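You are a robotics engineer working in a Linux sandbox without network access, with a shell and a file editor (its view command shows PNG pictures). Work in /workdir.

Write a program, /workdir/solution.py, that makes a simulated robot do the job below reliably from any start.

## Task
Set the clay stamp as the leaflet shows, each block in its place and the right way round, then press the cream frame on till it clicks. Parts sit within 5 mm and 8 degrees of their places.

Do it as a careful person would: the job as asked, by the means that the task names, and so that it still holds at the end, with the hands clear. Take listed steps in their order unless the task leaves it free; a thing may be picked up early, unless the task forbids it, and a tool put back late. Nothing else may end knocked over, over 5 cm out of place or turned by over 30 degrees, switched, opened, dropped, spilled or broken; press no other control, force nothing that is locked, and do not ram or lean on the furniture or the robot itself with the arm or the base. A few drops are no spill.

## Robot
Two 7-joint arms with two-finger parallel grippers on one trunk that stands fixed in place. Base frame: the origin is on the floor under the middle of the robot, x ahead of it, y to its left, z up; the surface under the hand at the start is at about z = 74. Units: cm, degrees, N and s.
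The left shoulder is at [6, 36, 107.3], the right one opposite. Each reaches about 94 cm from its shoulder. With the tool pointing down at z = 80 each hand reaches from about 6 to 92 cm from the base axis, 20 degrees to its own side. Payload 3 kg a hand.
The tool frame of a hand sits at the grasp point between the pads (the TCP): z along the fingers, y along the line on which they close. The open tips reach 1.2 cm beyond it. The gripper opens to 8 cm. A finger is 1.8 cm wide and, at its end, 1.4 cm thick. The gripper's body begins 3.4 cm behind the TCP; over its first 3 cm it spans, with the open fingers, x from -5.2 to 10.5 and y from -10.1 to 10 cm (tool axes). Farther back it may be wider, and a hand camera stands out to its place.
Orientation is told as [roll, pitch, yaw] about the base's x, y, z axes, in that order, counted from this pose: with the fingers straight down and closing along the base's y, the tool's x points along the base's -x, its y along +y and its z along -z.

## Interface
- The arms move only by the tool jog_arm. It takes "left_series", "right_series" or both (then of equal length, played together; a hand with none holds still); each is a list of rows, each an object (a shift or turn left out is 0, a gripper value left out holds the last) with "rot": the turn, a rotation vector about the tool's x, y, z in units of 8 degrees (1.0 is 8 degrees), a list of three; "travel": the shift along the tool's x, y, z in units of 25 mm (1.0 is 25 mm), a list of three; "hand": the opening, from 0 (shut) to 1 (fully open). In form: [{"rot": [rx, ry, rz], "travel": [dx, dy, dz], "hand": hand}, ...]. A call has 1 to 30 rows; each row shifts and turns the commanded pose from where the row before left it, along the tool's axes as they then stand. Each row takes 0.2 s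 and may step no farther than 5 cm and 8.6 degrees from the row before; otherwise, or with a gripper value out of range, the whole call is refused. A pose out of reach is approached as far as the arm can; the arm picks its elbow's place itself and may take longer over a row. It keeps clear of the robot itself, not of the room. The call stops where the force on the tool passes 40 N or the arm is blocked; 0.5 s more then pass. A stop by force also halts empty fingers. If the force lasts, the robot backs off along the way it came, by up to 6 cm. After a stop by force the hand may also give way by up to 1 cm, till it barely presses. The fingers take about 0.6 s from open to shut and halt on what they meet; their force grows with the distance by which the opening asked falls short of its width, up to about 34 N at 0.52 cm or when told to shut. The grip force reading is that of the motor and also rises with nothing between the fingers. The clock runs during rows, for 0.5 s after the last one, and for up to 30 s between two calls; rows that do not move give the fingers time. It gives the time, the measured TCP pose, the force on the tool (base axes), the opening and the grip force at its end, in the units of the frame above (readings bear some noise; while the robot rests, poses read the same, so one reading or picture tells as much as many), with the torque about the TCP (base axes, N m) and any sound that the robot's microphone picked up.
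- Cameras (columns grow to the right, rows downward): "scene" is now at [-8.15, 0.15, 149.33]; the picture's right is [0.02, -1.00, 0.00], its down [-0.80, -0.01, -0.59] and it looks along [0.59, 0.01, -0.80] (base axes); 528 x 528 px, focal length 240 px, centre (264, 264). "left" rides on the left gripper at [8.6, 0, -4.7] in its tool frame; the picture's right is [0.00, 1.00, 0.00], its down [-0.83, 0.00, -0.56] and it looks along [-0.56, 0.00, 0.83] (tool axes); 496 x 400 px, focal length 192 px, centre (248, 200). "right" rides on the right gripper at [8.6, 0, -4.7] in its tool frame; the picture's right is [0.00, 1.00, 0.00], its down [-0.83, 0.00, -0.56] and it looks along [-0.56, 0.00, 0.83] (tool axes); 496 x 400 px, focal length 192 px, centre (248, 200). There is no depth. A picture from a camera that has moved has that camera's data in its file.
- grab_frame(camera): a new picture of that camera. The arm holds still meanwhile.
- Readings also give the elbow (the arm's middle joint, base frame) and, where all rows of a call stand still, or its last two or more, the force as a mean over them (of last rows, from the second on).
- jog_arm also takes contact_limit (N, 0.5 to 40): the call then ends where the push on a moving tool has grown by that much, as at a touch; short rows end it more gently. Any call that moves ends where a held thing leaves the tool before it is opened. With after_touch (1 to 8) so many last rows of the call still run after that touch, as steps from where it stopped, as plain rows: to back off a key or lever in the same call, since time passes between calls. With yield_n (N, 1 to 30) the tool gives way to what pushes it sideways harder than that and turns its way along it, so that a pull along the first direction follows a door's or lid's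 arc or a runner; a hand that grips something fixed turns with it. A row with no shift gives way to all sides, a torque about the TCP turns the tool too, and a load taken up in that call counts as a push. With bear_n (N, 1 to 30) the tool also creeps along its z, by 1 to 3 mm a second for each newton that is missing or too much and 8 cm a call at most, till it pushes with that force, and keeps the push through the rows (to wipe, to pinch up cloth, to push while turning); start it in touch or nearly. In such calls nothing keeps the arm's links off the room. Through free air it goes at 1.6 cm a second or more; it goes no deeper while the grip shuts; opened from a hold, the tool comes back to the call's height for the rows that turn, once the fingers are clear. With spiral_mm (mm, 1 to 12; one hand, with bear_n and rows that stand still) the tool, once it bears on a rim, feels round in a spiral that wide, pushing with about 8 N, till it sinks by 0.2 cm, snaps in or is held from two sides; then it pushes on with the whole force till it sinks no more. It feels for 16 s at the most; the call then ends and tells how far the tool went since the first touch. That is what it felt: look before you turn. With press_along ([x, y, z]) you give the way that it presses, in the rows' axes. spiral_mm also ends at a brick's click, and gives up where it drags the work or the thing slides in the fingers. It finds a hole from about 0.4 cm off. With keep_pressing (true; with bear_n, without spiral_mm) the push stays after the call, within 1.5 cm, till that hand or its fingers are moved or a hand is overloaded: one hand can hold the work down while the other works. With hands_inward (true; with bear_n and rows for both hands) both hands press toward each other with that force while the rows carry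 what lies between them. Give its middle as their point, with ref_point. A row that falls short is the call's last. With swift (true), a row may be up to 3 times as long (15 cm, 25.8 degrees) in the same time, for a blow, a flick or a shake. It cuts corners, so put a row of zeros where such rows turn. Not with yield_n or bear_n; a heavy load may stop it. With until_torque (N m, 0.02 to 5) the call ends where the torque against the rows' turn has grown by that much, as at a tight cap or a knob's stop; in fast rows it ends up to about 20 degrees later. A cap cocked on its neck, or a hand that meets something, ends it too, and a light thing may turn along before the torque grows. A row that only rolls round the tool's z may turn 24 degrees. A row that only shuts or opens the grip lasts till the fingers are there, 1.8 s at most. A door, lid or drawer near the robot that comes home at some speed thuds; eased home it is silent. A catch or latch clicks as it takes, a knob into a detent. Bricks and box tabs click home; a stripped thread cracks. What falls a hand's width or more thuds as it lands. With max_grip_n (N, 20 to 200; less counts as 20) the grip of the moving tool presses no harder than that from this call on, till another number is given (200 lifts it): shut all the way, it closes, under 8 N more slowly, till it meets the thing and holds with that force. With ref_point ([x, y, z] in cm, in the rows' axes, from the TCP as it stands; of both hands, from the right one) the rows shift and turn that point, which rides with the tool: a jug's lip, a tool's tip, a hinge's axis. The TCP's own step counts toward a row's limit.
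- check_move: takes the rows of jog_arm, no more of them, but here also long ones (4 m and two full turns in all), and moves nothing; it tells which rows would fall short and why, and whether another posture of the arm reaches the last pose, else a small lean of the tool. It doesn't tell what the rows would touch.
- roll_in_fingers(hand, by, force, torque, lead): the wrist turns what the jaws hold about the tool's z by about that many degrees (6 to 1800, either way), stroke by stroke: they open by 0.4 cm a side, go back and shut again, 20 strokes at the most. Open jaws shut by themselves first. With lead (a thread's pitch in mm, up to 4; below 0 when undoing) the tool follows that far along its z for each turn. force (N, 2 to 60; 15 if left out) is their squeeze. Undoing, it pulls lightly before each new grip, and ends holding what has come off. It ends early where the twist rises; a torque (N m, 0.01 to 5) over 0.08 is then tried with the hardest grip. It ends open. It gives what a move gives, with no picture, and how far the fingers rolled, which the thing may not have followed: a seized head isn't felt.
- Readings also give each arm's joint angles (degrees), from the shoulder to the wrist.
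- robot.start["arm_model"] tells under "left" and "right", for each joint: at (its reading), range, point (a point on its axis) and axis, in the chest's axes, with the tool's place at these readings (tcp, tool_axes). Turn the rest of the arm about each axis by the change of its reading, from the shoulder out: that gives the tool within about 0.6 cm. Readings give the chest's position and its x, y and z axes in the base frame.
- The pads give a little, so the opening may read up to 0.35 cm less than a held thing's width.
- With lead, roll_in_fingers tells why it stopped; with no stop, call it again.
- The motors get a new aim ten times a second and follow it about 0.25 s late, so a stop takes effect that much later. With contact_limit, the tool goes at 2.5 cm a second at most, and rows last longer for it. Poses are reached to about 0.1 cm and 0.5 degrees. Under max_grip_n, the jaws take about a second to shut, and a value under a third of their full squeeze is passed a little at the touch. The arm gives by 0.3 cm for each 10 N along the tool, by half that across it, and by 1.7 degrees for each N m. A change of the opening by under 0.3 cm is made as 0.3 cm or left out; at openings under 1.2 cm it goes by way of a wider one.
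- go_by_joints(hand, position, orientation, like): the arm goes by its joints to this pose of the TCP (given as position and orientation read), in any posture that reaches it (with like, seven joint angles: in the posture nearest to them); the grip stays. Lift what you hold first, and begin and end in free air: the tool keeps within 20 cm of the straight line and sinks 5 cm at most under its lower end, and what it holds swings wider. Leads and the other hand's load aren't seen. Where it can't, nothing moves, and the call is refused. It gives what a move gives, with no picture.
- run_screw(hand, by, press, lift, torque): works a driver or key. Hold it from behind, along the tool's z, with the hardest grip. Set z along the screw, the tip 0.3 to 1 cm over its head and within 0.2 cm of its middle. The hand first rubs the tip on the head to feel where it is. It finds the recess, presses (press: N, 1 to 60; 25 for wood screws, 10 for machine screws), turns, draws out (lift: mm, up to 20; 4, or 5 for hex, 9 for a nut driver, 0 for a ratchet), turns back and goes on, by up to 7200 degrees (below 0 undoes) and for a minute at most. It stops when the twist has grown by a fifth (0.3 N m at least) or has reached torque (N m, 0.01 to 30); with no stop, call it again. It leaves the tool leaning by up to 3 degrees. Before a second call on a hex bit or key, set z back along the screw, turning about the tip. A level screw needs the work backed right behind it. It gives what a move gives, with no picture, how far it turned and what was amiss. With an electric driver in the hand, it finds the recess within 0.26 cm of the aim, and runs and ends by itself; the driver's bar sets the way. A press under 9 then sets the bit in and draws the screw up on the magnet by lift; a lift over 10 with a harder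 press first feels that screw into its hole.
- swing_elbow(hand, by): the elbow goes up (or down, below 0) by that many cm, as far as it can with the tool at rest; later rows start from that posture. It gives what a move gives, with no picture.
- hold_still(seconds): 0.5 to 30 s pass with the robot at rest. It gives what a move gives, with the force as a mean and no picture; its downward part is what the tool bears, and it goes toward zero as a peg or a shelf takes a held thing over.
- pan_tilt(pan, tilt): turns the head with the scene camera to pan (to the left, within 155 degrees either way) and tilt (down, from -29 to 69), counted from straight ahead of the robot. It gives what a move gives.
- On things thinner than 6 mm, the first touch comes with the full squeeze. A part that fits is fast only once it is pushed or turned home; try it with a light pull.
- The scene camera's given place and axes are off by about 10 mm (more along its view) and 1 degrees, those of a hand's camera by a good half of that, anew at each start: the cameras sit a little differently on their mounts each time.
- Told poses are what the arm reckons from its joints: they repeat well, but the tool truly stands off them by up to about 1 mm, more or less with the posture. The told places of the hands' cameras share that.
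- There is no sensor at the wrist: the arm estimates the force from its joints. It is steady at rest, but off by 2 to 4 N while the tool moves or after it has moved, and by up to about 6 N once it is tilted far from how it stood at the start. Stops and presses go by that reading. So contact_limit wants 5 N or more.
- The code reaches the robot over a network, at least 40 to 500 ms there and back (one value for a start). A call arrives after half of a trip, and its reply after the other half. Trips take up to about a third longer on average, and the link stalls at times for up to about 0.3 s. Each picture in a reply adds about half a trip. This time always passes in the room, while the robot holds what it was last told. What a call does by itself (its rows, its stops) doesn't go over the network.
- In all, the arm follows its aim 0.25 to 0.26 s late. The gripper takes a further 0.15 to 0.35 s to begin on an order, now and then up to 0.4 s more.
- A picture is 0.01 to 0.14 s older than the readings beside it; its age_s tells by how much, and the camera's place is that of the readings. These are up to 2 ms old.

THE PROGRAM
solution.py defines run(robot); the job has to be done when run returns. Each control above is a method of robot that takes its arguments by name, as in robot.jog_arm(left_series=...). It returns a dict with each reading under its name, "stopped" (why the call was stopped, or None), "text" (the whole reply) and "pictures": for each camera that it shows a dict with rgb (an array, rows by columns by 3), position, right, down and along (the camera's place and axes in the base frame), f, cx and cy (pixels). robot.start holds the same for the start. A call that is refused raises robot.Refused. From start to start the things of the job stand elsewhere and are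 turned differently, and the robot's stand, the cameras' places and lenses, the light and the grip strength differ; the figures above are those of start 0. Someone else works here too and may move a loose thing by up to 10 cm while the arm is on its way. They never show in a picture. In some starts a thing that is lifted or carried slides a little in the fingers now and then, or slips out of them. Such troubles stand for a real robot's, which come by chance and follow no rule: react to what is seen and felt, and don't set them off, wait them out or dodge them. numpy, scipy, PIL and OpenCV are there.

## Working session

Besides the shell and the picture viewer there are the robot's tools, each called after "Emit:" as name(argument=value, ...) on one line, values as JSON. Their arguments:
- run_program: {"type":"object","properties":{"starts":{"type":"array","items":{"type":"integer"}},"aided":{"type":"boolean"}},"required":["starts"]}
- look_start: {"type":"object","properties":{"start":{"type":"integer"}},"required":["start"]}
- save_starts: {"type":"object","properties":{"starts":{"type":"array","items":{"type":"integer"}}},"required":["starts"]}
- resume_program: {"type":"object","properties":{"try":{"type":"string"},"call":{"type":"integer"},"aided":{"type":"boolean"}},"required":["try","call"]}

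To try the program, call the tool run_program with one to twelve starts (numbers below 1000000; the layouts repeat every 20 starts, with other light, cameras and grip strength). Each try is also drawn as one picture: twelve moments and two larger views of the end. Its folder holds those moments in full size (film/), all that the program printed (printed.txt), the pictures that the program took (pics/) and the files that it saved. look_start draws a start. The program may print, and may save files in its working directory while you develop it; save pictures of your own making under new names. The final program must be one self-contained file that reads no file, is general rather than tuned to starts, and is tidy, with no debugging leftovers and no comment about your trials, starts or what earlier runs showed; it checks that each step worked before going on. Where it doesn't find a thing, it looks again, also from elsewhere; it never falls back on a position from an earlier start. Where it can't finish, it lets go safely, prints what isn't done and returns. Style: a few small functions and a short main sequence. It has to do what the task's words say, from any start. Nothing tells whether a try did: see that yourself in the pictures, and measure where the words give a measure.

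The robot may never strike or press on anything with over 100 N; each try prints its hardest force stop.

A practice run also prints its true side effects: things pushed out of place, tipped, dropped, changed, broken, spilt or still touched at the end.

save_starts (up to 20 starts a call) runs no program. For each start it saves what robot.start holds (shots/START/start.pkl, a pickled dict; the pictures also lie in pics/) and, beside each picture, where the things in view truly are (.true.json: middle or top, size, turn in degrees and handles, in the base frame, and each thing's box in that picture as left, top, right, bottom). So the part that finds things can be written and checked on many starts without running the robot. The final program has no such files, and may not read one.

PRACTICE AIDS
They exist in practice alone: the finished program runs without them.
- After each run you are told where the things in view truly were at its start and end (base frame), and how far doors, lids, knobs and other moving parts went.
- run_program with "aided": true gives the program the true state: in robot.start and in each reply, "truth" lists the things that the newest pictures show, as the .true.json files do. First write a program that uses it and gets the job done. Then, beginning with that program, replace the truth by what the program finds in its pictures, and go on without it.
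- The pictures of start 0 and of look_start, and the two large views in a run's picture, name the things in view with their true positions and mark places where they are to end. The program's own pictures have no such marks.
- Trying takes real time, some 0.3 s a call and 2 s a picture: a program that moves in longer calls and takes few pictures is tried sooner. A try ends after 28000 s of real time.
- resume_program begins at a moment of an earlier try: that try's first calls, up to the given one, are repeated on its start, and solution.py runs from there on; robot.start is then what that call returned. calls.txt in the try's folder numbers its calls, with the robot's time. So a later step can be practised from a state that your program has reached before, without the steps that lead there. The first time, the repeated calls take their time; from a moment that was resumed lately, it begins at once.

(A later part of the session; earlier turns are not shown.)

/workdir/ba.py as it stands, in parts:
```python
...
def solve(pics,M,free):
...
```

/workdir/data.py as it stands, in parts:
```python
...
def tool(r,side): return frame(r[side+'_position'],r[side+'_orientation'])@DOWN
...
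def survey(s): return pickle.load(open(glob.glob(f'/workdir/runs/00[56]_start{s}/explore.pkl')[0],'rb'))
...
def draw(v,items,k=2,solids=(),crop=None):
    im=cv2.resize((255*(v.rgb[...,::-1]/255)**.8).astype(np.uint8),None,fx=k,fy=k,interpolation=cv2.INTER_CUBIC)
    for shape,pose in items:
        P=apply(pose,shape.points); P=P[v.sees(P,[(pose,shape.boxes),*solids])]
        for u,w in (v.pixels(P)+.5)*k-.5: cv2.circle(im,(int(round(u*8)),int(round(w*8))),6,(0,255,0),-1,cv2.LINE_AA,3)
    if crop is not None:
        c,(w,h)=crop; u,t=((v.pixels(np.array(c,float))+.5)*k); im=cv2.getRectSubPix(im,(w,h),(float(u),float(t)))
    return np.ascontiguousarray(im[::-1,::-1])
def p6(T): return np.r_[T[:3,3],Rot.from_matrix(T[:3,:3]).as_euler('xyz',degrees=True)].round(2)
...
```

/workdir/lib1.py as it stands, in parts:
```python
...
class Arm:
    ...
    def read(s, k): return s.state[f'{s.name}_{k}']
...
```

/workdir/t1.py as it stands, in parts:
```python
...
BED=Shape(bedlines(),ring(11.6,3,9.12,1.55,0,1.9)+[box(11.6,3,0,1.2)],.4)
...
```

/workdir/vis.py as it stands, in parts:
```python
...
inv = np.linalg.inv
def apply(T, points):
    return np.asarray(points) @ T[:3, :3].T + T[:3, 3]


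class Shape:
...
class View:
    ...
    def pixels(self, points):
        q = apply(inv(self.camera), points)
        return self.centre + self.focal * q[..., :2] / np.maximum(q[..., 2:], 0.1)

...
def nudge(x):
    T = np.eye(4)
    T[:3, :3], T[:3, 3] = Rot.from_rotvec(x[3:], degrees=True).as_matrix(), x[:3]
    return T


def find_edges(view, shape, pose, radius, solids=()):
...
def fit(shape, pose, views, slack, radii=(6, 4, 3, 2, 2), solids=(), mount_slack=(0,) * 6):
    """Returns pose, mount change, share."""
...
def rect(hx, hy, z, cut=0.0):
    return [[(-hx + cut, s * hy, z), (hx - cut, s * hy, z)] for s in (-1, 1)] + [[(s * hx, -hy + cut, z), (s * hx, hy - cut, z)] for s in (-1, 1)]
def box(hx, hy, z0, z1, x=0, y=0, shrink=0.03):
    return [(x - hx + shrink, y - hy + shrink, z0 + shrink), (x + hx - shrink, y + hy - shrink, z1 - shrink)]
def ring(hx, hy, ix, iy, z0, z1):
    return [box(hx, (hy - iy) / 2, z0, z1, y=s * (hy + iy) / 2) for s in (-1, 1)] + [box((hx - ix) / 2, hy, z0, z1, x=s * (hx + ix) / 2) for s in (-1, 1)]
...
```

```bash
cd /workdir && ls -la && cat lib1.py && cat vis.py && cat data.py && cat t1.py
```

```text
total 80
drwxr-xr-x  7 agent agent 4096 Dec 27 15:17 .
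drwxr-xr-x 22 root  root  4096 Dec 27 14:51 ..
-rw-r--r--  1 agent agent 3357 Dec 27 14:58 ba.py
-rw-r--r--  1 agent agent  293 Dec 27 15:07 cal0.pkl
-rw-r--r--  1 agent agent  378 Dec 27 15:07 cal3.py
-rw-r--r--  1 agent agent 1346 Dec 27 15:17 data.py
-rw-r--r--  1 agent agent 2519 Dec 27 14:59 lib0.py
-rw-r--r--  1 agent agent 2392 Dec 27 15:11 lib1.py
-rw-r--r--  1 agent agent  659 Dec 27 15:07 m2.py
-rw-r--r--  1 agent agent 1446 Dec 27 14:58 meas.py
drwxr-xr-x  2 agent agent 4096 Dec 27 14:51 pics
drwxr-xr-x 25 agent agent 4096 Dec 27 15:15 runs
drwxr-xr-x 22 agent agent 4096 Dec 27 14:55 shots
-rw-r--r--  1 agent agent 3463 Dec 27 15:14 solution.py
drwxr-xr-x  3 agent agent 4096 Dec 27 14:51 start0
-rw-r--r--  1 agent agent  833 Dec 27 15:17 t1.py
drwxr-xr-x  2 agent agent 4096 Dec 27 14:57 tmp
-rw-r--r--  1 agent agent 6644 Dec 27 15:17 vis.py
import numpy as np, pickle, cv2
from scipy.spatial.transform import Rotation as Rot
DOWN = np.diag([-1., 1., -1., 1.])
def frame(at=(0, 0, 0), turn=(0, 0, 0)):
    T = np.eye(4); T[:3, :3] = Rot.from_euler('xyz', turn, degrees=True).as_matrix(); T[:3, 3] = at
    return T
def wrap(a): return (a + 180) % 360 - 180
def heading(T): return np.degrees(np.arctan2(-T[0, 1], T[1, 1]))
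class Arm:
    def __init__(s, robot, name):
        s.robot, s.name = robot, name
        s.side = 1 if name == 'left' else -1
        s.state = robot.start
        s.aim = s.pose
        s.log = {}
    def read(s, k): return s.state[f'{s.name}_{k}']
    @property
    def pose(s): return frame(s.read('position'), s.read('orientation')) @ DOWN
    def twist(s, T):
        mid = np.degrees(np.arctan2(T[1, 3] - 36 * s.side, T[0, 3] - 6)) - 45 * s.side
        return wrap(heading(T) - mid)
    def move(s, *goals, step=4.5, hand=None, **k):
        rows = []
        for goal in goals:
            a = s.aim
            turn = heading(goal) - heading(a)
            want = s.twist(goal) - s.twist(a)
            turn = want + wrap(turn - want)
            rest = Rot.from_matrix((frame(turn=(0, 0, turn)) @ a)[:3, :3].T @ goal[:3, :3]).as_rotvec()
            n = int(max(np.linalg.norm(goal[:3, 3] - a[:3, 3]) / step, (abs(turn) + np.degrees(np.linalg.norm(rest))) / 8)) + 1
            for t in np.arange(1, n + 1) / n:
                T = frame(turn=(0, 0, turn * t)) @ a
                T[:3, :3] = T[:3, :3] @ Rot.from_rotvec(rest * t).as_matrix()
                T[:3, 3] = a[:3, 3] + t * (goal[:3, 3] - a[:3, 3])
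                d = np.linalg.inv(s.aim) @ T
                rows.append({'travel': (d[:3, 3] / 2.5).tolist(), 'rot': (Rot.from_matrix(d[:3, :3]).as_rotvec(degrees=True) / 8).tolist()})
                s.aim = T
        if hand is not None: rows[0]['hand'] = hand / 8
        for i in range(0, len(rows), 30):
            s.state = s.robot.jog_arm(**{s.name + '_series': rows[i:i + 30]}, **k)
        e = np.linalg.inv(s.aim) @ s.pose
        print(s.name, np.round(s.aim[:3, 3], 1), round(heading(s.aim)), 'err', np.round(e[:3, 3], 2), Rot.from_matrix(e[:3, :3]).as_rotvec(degrees=True).round(1), s.read('joint angles'), s.state['stopped'], s.state['time_s'])
    def snap(s, n, cam=None):
        r = s.robot.grab_frame(camera=cam or s.name); s.log[s.name + '_' + n] = r
        return r
import cv2
import numpy as np
from scipy.spatial.transform import Rotation as Rot

TABLE = 74.0


def frame(at=(0, 0, 0), turn=(0, 0, 0)):
    T = np.eye(4)
    T[:3, :3] = Rot.from_euler("xyz", turn, degrees=True).as_matrix()
    T[:3, 3] = at
    return T

inv = np.linalg.inv
def apply(T, points):
    return np.asarray(points) @ T[:3, :3].T + T[:3, 3]


class Shape:
    def __init__(self, lines, boxes, gap):
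        points, tangents = [], []
        for line in lines:
            line = np.asarray(line, float)
            steps = np.linalg.norm(np.diff(line, axis=0), axis=1)
            ends = np.cumsum(steps)
            n = max(1, round(ends[-1] / gap))
            at = (np.arange(n) + 0.5) * ends[-1] / n
            i = np.searchsorted(ends, at)
            tangent = (line[i + 1] - line[i]) / steps[i, None]
            points.append(line[i + 1] - tangent * (ends[i] - at)[:, None])
            tangents.append(tangent)
        self.points, self.tangents = np.vstack(points), np.vstack(tangents)
        self.boxes = np.array(boxes, float).reshape(-1, 2, 3)


def hidden(points, eye, pose, boxes):
    back = inv(pose)
    p, ray = apply(back, points)[:, None], (apply(back, eye) - apply(back, points))[:, None] + 1e-9
    a, b = (boxes[:, 0] - p) / ray, (boxes[:, 1] - p) / ray
    near, far = np.minimum(a, b).max(2), np.maximum(a, b).min(2)
    return ((near < far) & (far > 0) & (near < 1)).any(1)


class View:
    def __init__(self, picture, mount=np.eye(4), tool=None, opening=8):
        told = np.eye(4)
        told[:3, :3] = Rot.from_matrix(np.array([picture[k] for k in ("right", "down", "along")]).T).as_matrix()
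        told[:3, 3] = picture["position"]
        self.told, self.camera, self.tool = told, told @ mount, tool
        self.focal, self.centre = picture["f"], np.array([picture["cx"], picture["cy"]]) - 0.5
        self.rgb = np.asarray(picture["rgb"], np.float32)
        self.tone = np.log(cv2.GaussianBlur(self.rgb, (0, 0), 0.6) + 25)
        h = opening / 2
        finger = np.array([[(-1, h - .2, -1.2), (1, h + 1.5, 1.3)], [(-1.2, h + .8, -2.2), (1.2, h + 3, -.5)], [(-1.4, h + 1.8, -4), (1.4, h + 4.4, -1.8)]])
        other = finger.copy(); other[..., 1] = -finger[:, ::-1, 1]
        self.hand = np.vstack([finger, other, [[(-5, -10, -8), (3, 10, -3.3)]]])

    def pixels(self, points):
        q = apply(inv(self.camera), points)
        return self.centre + self.focal * q[..., :2] / np.maximum(q[..., 2:], 0.1)

    def sample(self, image, uv):
        flat = uv.reshape(-1, uv.shape[-2], 2).astype(np.float32)
        out = cv2.remap(image, flat, None, cv2.INTER_CUBIC, borderMode=cv2.BORDER_REPLICATE)
        return out.reshape(*uv.shape[:-1], -1)

    def sees(self, points, solids=()):
        uv = self.pixels(points)
        seen = ((uv > 3) & (uv < 2 * self.centre - 3)).all(1)
        for pose, boxes in [*solids, (self.tool, self.hand)]:
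            if pose is not None:
                seen &= ~hidden(points, self.camera[:3, 3], pose, boxes)
        return seen

    def ground(self, uv, z):
        ray = np.append((np.asarray(uv) - self.centre) / self.focal, 1) @ self.camera[:3, :3].T
        return self.camera[:3, 3] + ray * (z - self.camera[2, 3]) / ray[2]


def nudge(x):
    T = np.eye(4)
    T[:3, :3], T[:3, 3] = Rot.from_rotvec(x[3:], degrees=True).as_matrix(), x[:3]
    return T


def find_edges(view, shape, pose, radius, solids=()):
    points = apply(pose, shape.points)
    seen = np.flatnonzero(view.sees(points, [(pose, shape.boxes), *solids]))
    if not len(seen):
        return seen, np.zeros((0, 2)), np.zeros((0, 2)), np.zeros(0), np.zeros(0)
    uv = view.pixels(points[seen])
    along = view.pixels(apply(pose, (shape.points + 0.01 * shape.tangents)[seen])) - uv
    along /= np.linalg.norm(along, axis=1, keepdims=True) + 1e-9
    normal = along[:, ::-1] * (1, -1)
    offsets = np.arange(-radius - 1, radius + 1.1, 0.5)
    line = uv[:, None] + offsets[:, None] * normal[:, None]
    profile = sum(view.sample(view.tone, line + t * along[:, None]) for t in (-1, 0, 1)) / 3
    slope = np.linalg.norm(profile[:, 2:] - profile[:, :-2], axis=2)
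    before, middle, after = slope[:, :-2], slope[:, 1:-1], slope[:, 2:]
    offsets = offsets[2:-2] + 0.25 * np.clip((after - before) / (2 * middle - before - after + 1e-9), -1, 1)
    strength = (middle >= np.maximum(before, after)) * middle ** 2 / (middle ** 2 + 0.06 ** 2)
    best = np.arange(len(seen)), np.argmax(strength * np.exp(-(offsets / radius) ** 2), axis=1)
    return seen, uv + offsets[best][:, None] * normal, normal, strength[best], offsets[best]


def fit(shape, pose, views, slack, radii=(6, 4, 3, 2, 2), solids=(), mount_slack=(0,) * 6):
    """Returns pose, mount change, share."""
    slack, x = np.array([*slack, *mount_slack], float), np.zeros(12)
    free = np.flatnonzero(slack)
    cameras = [v.camera for v in views]

    def misses(x):
        for v, camera in zip(views, cameras):
            v.camera = camera @ nudge(x[6:])
        return np.concatenate([((v.pixels(apply(pose @ nudge(x[:6]), shape.points[i])) - at) * normal).sum(1) for v, (i, at, normal, *_) in zip(views, found)])

    for radius in radii:
        found = [find_edges(v, shape, pose @ nudge(x[:6]), radius, solids) for v in views]
        strength = np.concatenate([f[3] for f in found])
        slopes = np.array([misses(x + 1e-3 * np.eye(12)[k]) for k in free]).T
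        miss = misses(x)
        slopes = (slopes - miss[:, None]) / 1e-3
        step = np.zeros(len(free))
        for _ in range(8):
            w = strength / (1 + ((miss + slopes @ step) / (radius / 4)) ** 2) ** 2
            step = np.linalg.solve(slopes.T * w @ slopes + np.diag(slack[free] ** -2), -slopes.T * w @ miss - x[free] / slack[free] ** 2)
        x[free] += step
        miss = misses(x)
    share = np.sum(strength * np.exp(-miss ** 2)) / max(len(miss), 1)
    return pose @ nudge(x[:6]), nudge(x[6:]), share


def rect(hx, hy, z, cut=0.0):
    return [[(-hx + cut, s * hy, z), (hx - cut, s * hy, z)] for s in (-1, 1)] + [[(s * hx, -hy + cut, z), (s * hx, hy - cut, z)] for s in (-1, 1)]
def box(hx, hy, z0, z1, x=0, y=0, shrink=0.03):
    return [(x - hx + shrink, y - hy + shrink, z0 + shrink), (x + hx - shrink, y + hy - shrink, z1 - shrink)]
def ring(hx, hy, ix, iy, z0, z1):
    return [box(hx, (hy - iy) / 2, z0, z1, y=s * (hy + iy) / 2) for s in (-1, 1)] + [box((hx - ix) / 2, hy, z0, z1, x=s * (hx + ix) / 2) for s in (-1, 1)]
def oval(rx, ry, z, x=0, y=0, start=0, end=360):
    a = np.radians(np.linspace(start, end, 25))
    return np.column_stack([x + rx * np.cos(a), y + ry * np.sin(a), np.full(25, z)])
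import pickle,glob,json,numpy as np
from vis import *
DOWN=np.diag([-1.,1,-1,1])
def tool(r,side): return frame(r[side+'_position'],r[side+'_orientation'])@DOWN
def view(r,mount=None):
    side=list(r['pictures'])[0]
    if side=='scene': return View(r['pictures'][side])
    return View(r['pictures'][side],np.eye(4) if mount is None else mount,tool(r,side),r[side+'_opening'])
def survey(s): return pickle.load(open(glob.glob(f'/workdir/runs/00[56]_start{s}/explore.pkl')[0],'rb'))
def truth(d):
    th={}
    for r in d.values():
        for t in r['truth']: th[(t['name'],tuple(t['centre']))]=t
    return list(th.values())
def draw(v,items,k=2,solids=(),crop=None):
    im=cv2.resize((255*(v.rgb[...,::-1]/255)**.8).astype(np.uint8),None,fx=k,fy=k,interpolation=cv2.INTER_CUBIC)
    for shape,pose in items:
        P=apply(pose,shape.points); P=P[v.sees(P,[(pose,shape.boxes),*solids])]
        for u,w in (v.pixels(P)+.5)*k-.5: cv2.circle(im,(int(round(u*8)),int(round(w*8))),6,(0,255,0),-1,cv2.LINE_AA,3)
    if crop is not None:
        c,(w,h)=crop; u,t=((v.pixels(np.array(c,float))+.5)*k); im=cv2.getRectSubPix(im,(w,h),(float(u),float(t)))
    return np.ascontiguousarray(im[::-1,::-1])
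def p6(T): return np.r_[T[:3,3],Rot.from_matrix(T[:3,:3]).as_euler('xyz',degrees=True)].round(2)
np.set_printoptions(suppress=True,linewidth=200)
from data import *
def bedlines():
    return rect(11.6,3,1.92,.6)+rect(9.12,1.55,1.88,.1)+rect(9.12,1.55,1.2,.1)+rect(11.6,3,0,.6)
BED=Shape(bedlines(),ring(11.6,3,9.12,1.55,0,1.9)+[box(11.6,3,0,1.2)],.4)
if __name__=='__main__':
  out={}
  for s in range(20):
    d=survey(s); t=[t for t in truth(d) if 'bed' in t['name']][0]
    B=frame([*t['centre'][:2],74],(0,0,t['yaw']))
    for side in ('left','right'):
        vs=[view(r) for k,r in d.items() if k.startswith(side+'_bed')]
        P,M,sh=fit(BED,B,vs,(1,1,0,0,0,2),(16,16,12,12,8,6,4,3,2,2),mount_slack=(.5,)*3+(.6,)*3)
        each=[fit(BED,P,[v],(1,1,1,0,0,2),(3,2,2)) for v in vs]
        out[s,side]=(P,M)
        print(s,side[0],p6(inv(B)@P)[[0,1,5]],p6(M),round(sh,2),np.abs([p6(inv(P)@e[0])[[0,1,2,5]] for e in each]).max(0))
  pickle.dump(out,open('cal.pkl','wb'))
```

```bash
cd /workdir && python - <<'E'
import re
s=open('data.py').read()
s=s.replace("""def view(r,mount=None):
    side=list(r['pictures'])[0]
    if side=='scene': return View(r['pictures'][side])
    return View(r['pictures'][side],np.eye(4) if mount is None else mount,tool(r,side),r[side+'_opening'])""",
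"""CAM=np.eye(4); CAM[:3,:3]=np.array([[0,1,0],[-.829,0,-.559],[-.559,0,.829]]).T; CAM[:3,3]=(8.6,0,-4.7)
def view(r,mount=None,opening=8):
    side=list(r['pictures'])[0]
    if side=='scene': return View(r['pictures'][side])
    v=View(r['pictures'][side],np.eye(4) if mount is None else mount,None,opening)
    v.tool=v.told@inv(CAM)
    return v""")
open('data.py','w').write(s)
E
time python t1.py
```

```text
0 l [-0.18 -0.01  0.13] [-0.16 -0.19 -0.17  0.37 -0.17 -0.11] 0.63 [0.09 0.   0.1  0.31]
0 r [ 0.04  0.03 -0.43] [ 0.14 -0.23 -0.45  0.18 -0.36 -0.24] 0.64 [0.09 0.   0.09 0.21]
1 l [0.03 0.09 0.16] [-0.35 -0.29  0.73  0.12  0.16  0.29] 0.64 [0.05 0.04 0.13 0.17]
1 r [0.95 0.06 0.43] [-0.51 -0.08  0.64  0.84 -0.24  0.1 ] 0.51 [0.16 0.01 0.03 0.15]
2 l [-0.08 -0.01  0.43] [ 0.29  0.41 -0.79  0.2   0.06 -0.01] 0.66 [0.09 0.02 0.13 0.19]
2 r [0.03 0.05 0.39] [-0.03 -0.01  0.    0.72  0.21  0.12] 0.64 [0.22 0.05 0.13 0.23]
3 l [ 0.08 -0.   -0.68] [-0.62  0.03  0.29  0.2   0.15  0.06] 0.63 [0.03 0.01 0.06 0.1 ]
3 r [ 0.04  0.03 -0.35] [ 0.13  0.16 -0.43  0.47  0.07  0.26] 0.55 [0.08 0.04 0.09 0.11]
4 l [-0.16 -0.01 -0.09] [-0.1  -0.28  0.93  0.79  0.23  0.13] 0.66 [0.14 0.02 0.17 0.27]
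4 r [-0.09  0.07  0.17] [-0.05  0.15 -1.79  0.66  0.12  0.12] 0.71 [0.1  0.03 0.19 0.11]
5 l [ 0.06 -0.11 -0.43] [-0.07  0.1   0.07  0.3  -0.9  -0.48] 0.69 [0.19 0.02 0.19 0.16]
5 r [-0.01 -0.01 -0.28] [-0.55  0.03  0.25 -0.15  0.3   0.18] 0.68 [0.14 0.01 0.23 0.1 ]
6 l [-0.14 -0.02  0.11] [ 0.26 -0.06  0.85  0.21  0.01  0.1 ] 0.66 [0.08 0.02 0.2  0.26]
6 r [-0.12 -0.02  0.12] [ 0.14 -0.03 -0.22 -0.28  0.46  0.07] 0.64 [0.07 0.03 0.17 0.08]
7 l [-0.16 -0.16  0.07] [-0.38  0.3  -0.2   0.83  0.41  0.4 ] 0.65 [0.18 0.02 0.18 0.31]
7 r [0.03 0.02 0.69] [-0.21  0.38  1.33  0.09 -0.12 -0.15] 0.65 [0.14 0.02 0.21 0.13]
8 l [0.02 0.12 0.59] [ 0.33  0.09 -0.3  -0.26  0.26  0.22] 0.64 [0.06 0.04 0.1  0.08]
8 r [-0.04  0.07 -0.45] [-0.78 -0.09 -0.44 -0.33  0.16  0.15] 0.64 [0.09 0.04 0.15 0.28]
9 l [-0.01 -0.14 -0.3 ] [ 0.44  0.55 -1.09  0.31 -0.26 -0.33] 0.67 [0.14 0.04 0.24 0.05]
9 r [-0.1  -0.02 -0.47] [ 0.4   0.5   0.29  0.61 -0.07 -0.1 ] 0.68 [0.2  0.03 0.2  0.07]
10 l [0.13 0.1  0.13] [-0.19 -0.47 -0.03  0.95  0.09 -0.02] 0.57 [0.06 0.05 0.11 0.14]
10 r [ 0.08  0.04 -0.26] [-0.23 -0.14  0.8   0.03  0.2   0.35] 0.66 [0.11 0.06 0.16 0.15]
11 l [-0.07  0.11 -0.38] [-0.05  0.24  0.45  0.63 -0.02 -0.17] 0.57 [0.2  0.02 0.22 0.19]
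11 r [ 0.1  -0.08  0.16] [-0.25  0.48 -0.44 -0.1   0.09  0.26] 0.67 [0.13 0.01 0.18 0.15]
12 l [ 0.17 -0.08  0.06] [ 0.52  0.28 -0.36 -0.45  0.07 -0.02] 0.57 [0.09 0.01 0.06 0.03]
12 r [-0.   -0.04 -0.26] [-0.34  0.04 -0.29 -0.89 -0.05 -0.05] 0.46 [0.13 0.04 0.2  0.34]
13 l [ 0.08  0.04 -0.01] [ 0.39  0.27 -0.63 -0.34 -0.15 -0.29] 0.63 [0.18 0.01 0.13 0.12]
13 r [-0.   -0.11  0.07] [-0.3   0.11  0.3  -0.24 -0.3  -0.23] 0.68 [0.14 0.02 0.26 0.07]
14 l [ 0.02 -0.24  0.31] [ 0.17 -0.62  1.14  1.11 -0.19 -0.03] 0.61 [0.15 0.04 0.22 0.04]
14 r [-0.03 -0.08  0.37] [-0.42 -0.32  0.22  0.42  0.27  0.23] 0.63 [0.19 0.01 0.08 0.05]
15 l [ 0.03  0.07 -0.76] [ 0.19  0.21 -0.35 -0.01 -0.01 -0.17] 0.7 [0.03 0.05 0.15 0.14]
15 r [-0.02 -0.04 -1.38] [-0.57  0.46  1.28  0.13  0.26 -0.03] 0.63 [0.06 0.03 0.12 0.1 ]
16 l [ 0.03 -0.01  1.13] [-0.08  0.07  0.3   0.71  0.27  0.24] 0.55 [0.09 0.02 0.13 0.09]
16 r [-0.07 -0.07  0.57] [ 0.1   0.25 -0.29  0.48 -0.17 -0.08] 0.65 [0.05 0.02 0.07 0.08]
17 l [ 0.01 -0.11  0.02] [ 0.03  0.24 -0.27  1.22 -0.28 -0.13] 0.67 [0.18 0.01 0.14 0.21]
17 r [0.09 0.03 0.3 ] [-0.3  -0.35  1.    0.88 -0.38 -0.1 ] 0.62 [0.18 0.02 0.19 0.07]
18 l [ 0.11  0.03 -0.75] [ 0.59 -0.19 -0.37  0.29  0.49  0.15] 0.63 [0.3  0.02 0.06 0.29]
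18 r [ 0.02 -0.1  -0.72] [-0.1   0.12 -2.2   0.52  0.49  0.05] 0.59 [0.17 0.07 0.18 0.21]
19 l [-0.11  0.09 -0.02] [-0.35  0.08 -0.15  0.35  0.01  0.02] 0.7 [0.09 0.04 0.18 0.05]
19 r [-0.12 -0.02 -0.24] [ 0.05 -0.66  0.49 -0.07 -0.03 -0.01] 0.61 [0.25 0.03 0.27 0.14]
real	0m5.414s
user	0m5.331s
sys	0m0.159s
```

```bash
cd /workdir && cat > t2.py <<'E'
from t1 import *
cal=pickle.load(open('cal.pkl','rb'))
ims=[]
for s,side in ((0,'right'),(18,'right')):
    d=survey(s); P,M=cal[s,side]
    row=[]
    for k in (0,1):
        v=view(d[f'{side}_bed{k}'],M)
        row.append(draw(v,[(BED,P)],2))
    ims.append(np.hstack(row))
cv2.imwrite('tmp/a.png',np.vstack(ims))
print([ (s,survey(s)['right_bed0']['pictures']['right']['f'],survey(s)['left_bed0']['pictures']['left']['f']) for s in range(20)])
E
python t2.py
```

```text
[(0, 191.7, 191.7), (1, 191.7, 191.7), (2, 191.7, 191.7), (3, 191.7, 191.7), (4, 191.7, 191.7), (5, 191.7, 191.7), (6, 191.7, 191.7), (7, 191.7, 191.7), (8, 191.7, 191.7), (9, 191.7, 191.7), (10, 191.7, 191.7), (11, 191.7, 191.7), (12, 191.7, 191.7), (13, 191.7, 191.7), (14, 191.7, 191.7), (15, 191.7, 191.7), (16, 191.7, 191.7), (17, 191.7, 191.7), (18, 191.7, 191.7), (19, 191.7, 191.7)]
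```

View /workdir/tmp/a.png

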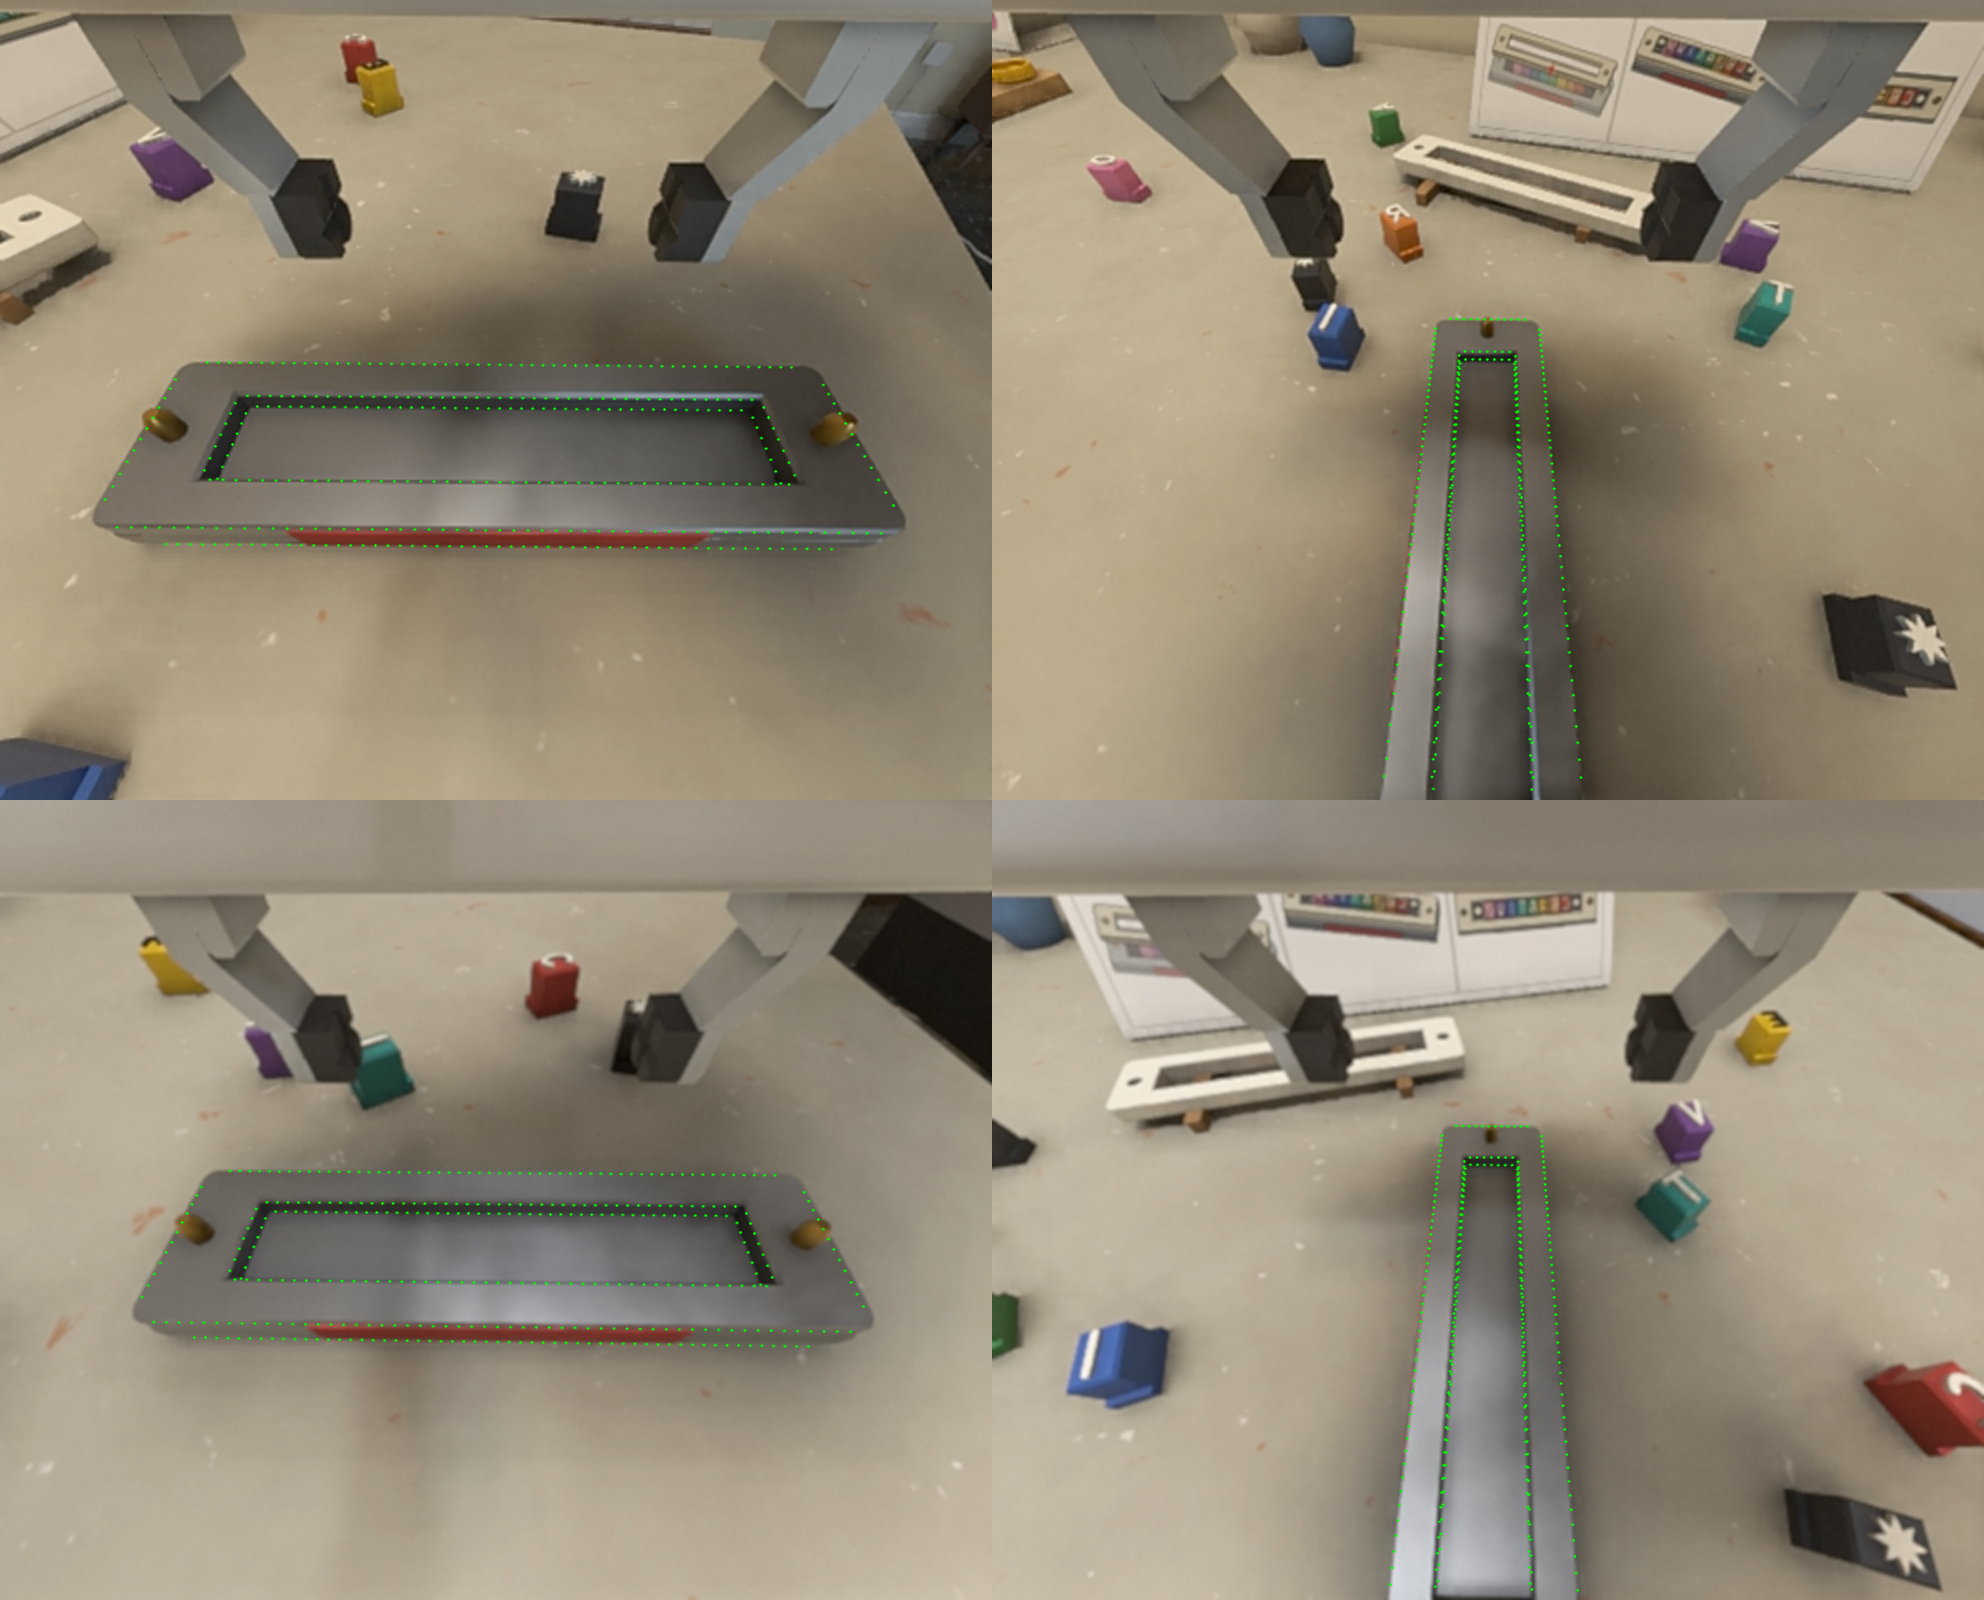

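```bash
cd /workdir && cat > dims.py <<'E'
from data import *
def joint(build,p0,sets,iters=4,radius=2,prior=.2,mount_slack=(1,1,1,1,1,1)):
    """sets: list of dict(views,pose,slack,solids); build(p)->Shape with the same number of points"""
    p=np.array(p0,float); n=len(p)
    for it in range(iters):
        H=np.eye(n)/prior**2; g=(np.array(p0)-p)/prior**2; sh=build(p); shs=[build(p+1e-3*np.eye(n)[k]) for k in range(n)]; shares=[]
        for S in sets:
            vs=S['views']
            S['pose'],_,share=fit(sh,S['pose'],vs,S['slack'],(3,radius,radius),S.get('solids',()),mount_slack); shares.append(share)
            found=[find_edges(v,sh,S['pose'],radius,S.get('solids',())) for v in vs]; cams=[v.camera for v in vs]
            def miss(shape,x):
                o=[]
                for v,c,(i,at,nm,*_) in zip(vs,cams,found):
                    v.camera=c@nudge(x[6:]); o.append(((v.pixels(apply(S['pose']@nudge(x[:6]),shape.points[i]))-at)*nm).sum(1)); v.camera=c
                return np.concatenate(o)
            slack=np.array([*S['slack'],*mount_slack],float); free=np.flatnonzero(slack)
            m=miss(sh,np.zeros(12)); w=np.concatenate([f[3] for f in found])/(1+(m/.6)**2)**2
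            A=np.array([(miss(q,np.zeros(12))-m)/1e-3 for q in shs]).T
            B=np.array([(miss(sh,1e-3*np.eye(12)[k])-m)/1e-3 for k in free]).T
            BB=np.linalg.inv(B.T*w@B+np.diag(slack[free]**-2)); AB=A.T*w@B
            H+=A.T*w@A-AB@BB@AB.T; g+=-(A.T*w@m-AB@BB@(B.T*w@m))
        p+=np.linalg.solve(H,g); print(p.round(3),np.mean(shares).round(3))
    return p
class Fixed(Shape):
    "same sample count whatever the dims"
    def __init__(s,lines,boxes,gap,ref):
        P,T=[],[]
        for l,r in zip(lines,ref):
            L=lambda l:np.linalg.norm(np.diff(np.array(l,float),axis=0),axis=1).sum()
            n=max(1,round(L(r)/gap)); q=Shape([l],[],L(l)/n); P.append(q.points);T.append(q.tangents)
        s.points,s.tangents,s.boxes=np.vstack(P),np.vstack(T),np.array(boxes,float).reshape(-1,2,3)
E
cat > t3.py <<'E'
from dims import *
cal=pickle.load(open('cal.pkl','rb'))
def lines(p):
    ox,oy,oz,ix,iy,iz,fx,fy,fz=p
    return rect(ox,oy,oz,.6)+rect(ix,iy,iz,.1)+rect(fx,fy,fz,.1)
p0=[11.6,3,1.92,9.12,1.55,1.88,9.12,1.55,1.2]
def build(p): return Fixed(lines(p),ring(p[0]-.05,p[1]-.05,p[3]+.05,p[4]+.05,0,min(p[2],p[5]))+[box(11.4,2.8,0,p[8])],.4,lines(p0))
sets=[]
for (s,side),(P,M) in cal.items():
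    if (s,side)==(1,'right'): continue
    d=survey(s); sets.append(dict(views=[view(r,M) for k,r in d.items() if k.startswith(side+'_bed')],pose=P,slack=(1,1,0,0,0,2),key=(s,side)))
joint(build,p0,sets,5)
M=np.array([p6(inv(S['views'][0].told)@S['views'][0].camera) for S in sets]); print(M.mean(0),M.std(0))
E
time python t3.py
```

```text
[11.473  2.966  1.975  9.024  1.532  1.921  9.064  1.548  1.183] 0.648
[11.402  2.946  1.988  8.979  1.522  1.914  9.043  1.549  1.137] 0.679
[11.372  2.933  1.988  8.962  1.516  1.9    9.033  1.55   1.103] 0.697
[11.365  2.926  1.984  8.958  1.513  1.889  9.029  1.55   1.081] 0.706
[11.37   2.922  1.981  8.96   1.511  1.881  9.028  1.549  1.07 ] 0.712
[-0.03641026  0.00974359  0.19589744  0.27923077 -0.12820513  0.21871795] [0.32034026 0.29075928 0.72696319 0.66958228 0.50890466 0.48391131]
real	0m6.329s
user	0m5.781s
sys	0m0.710s
```

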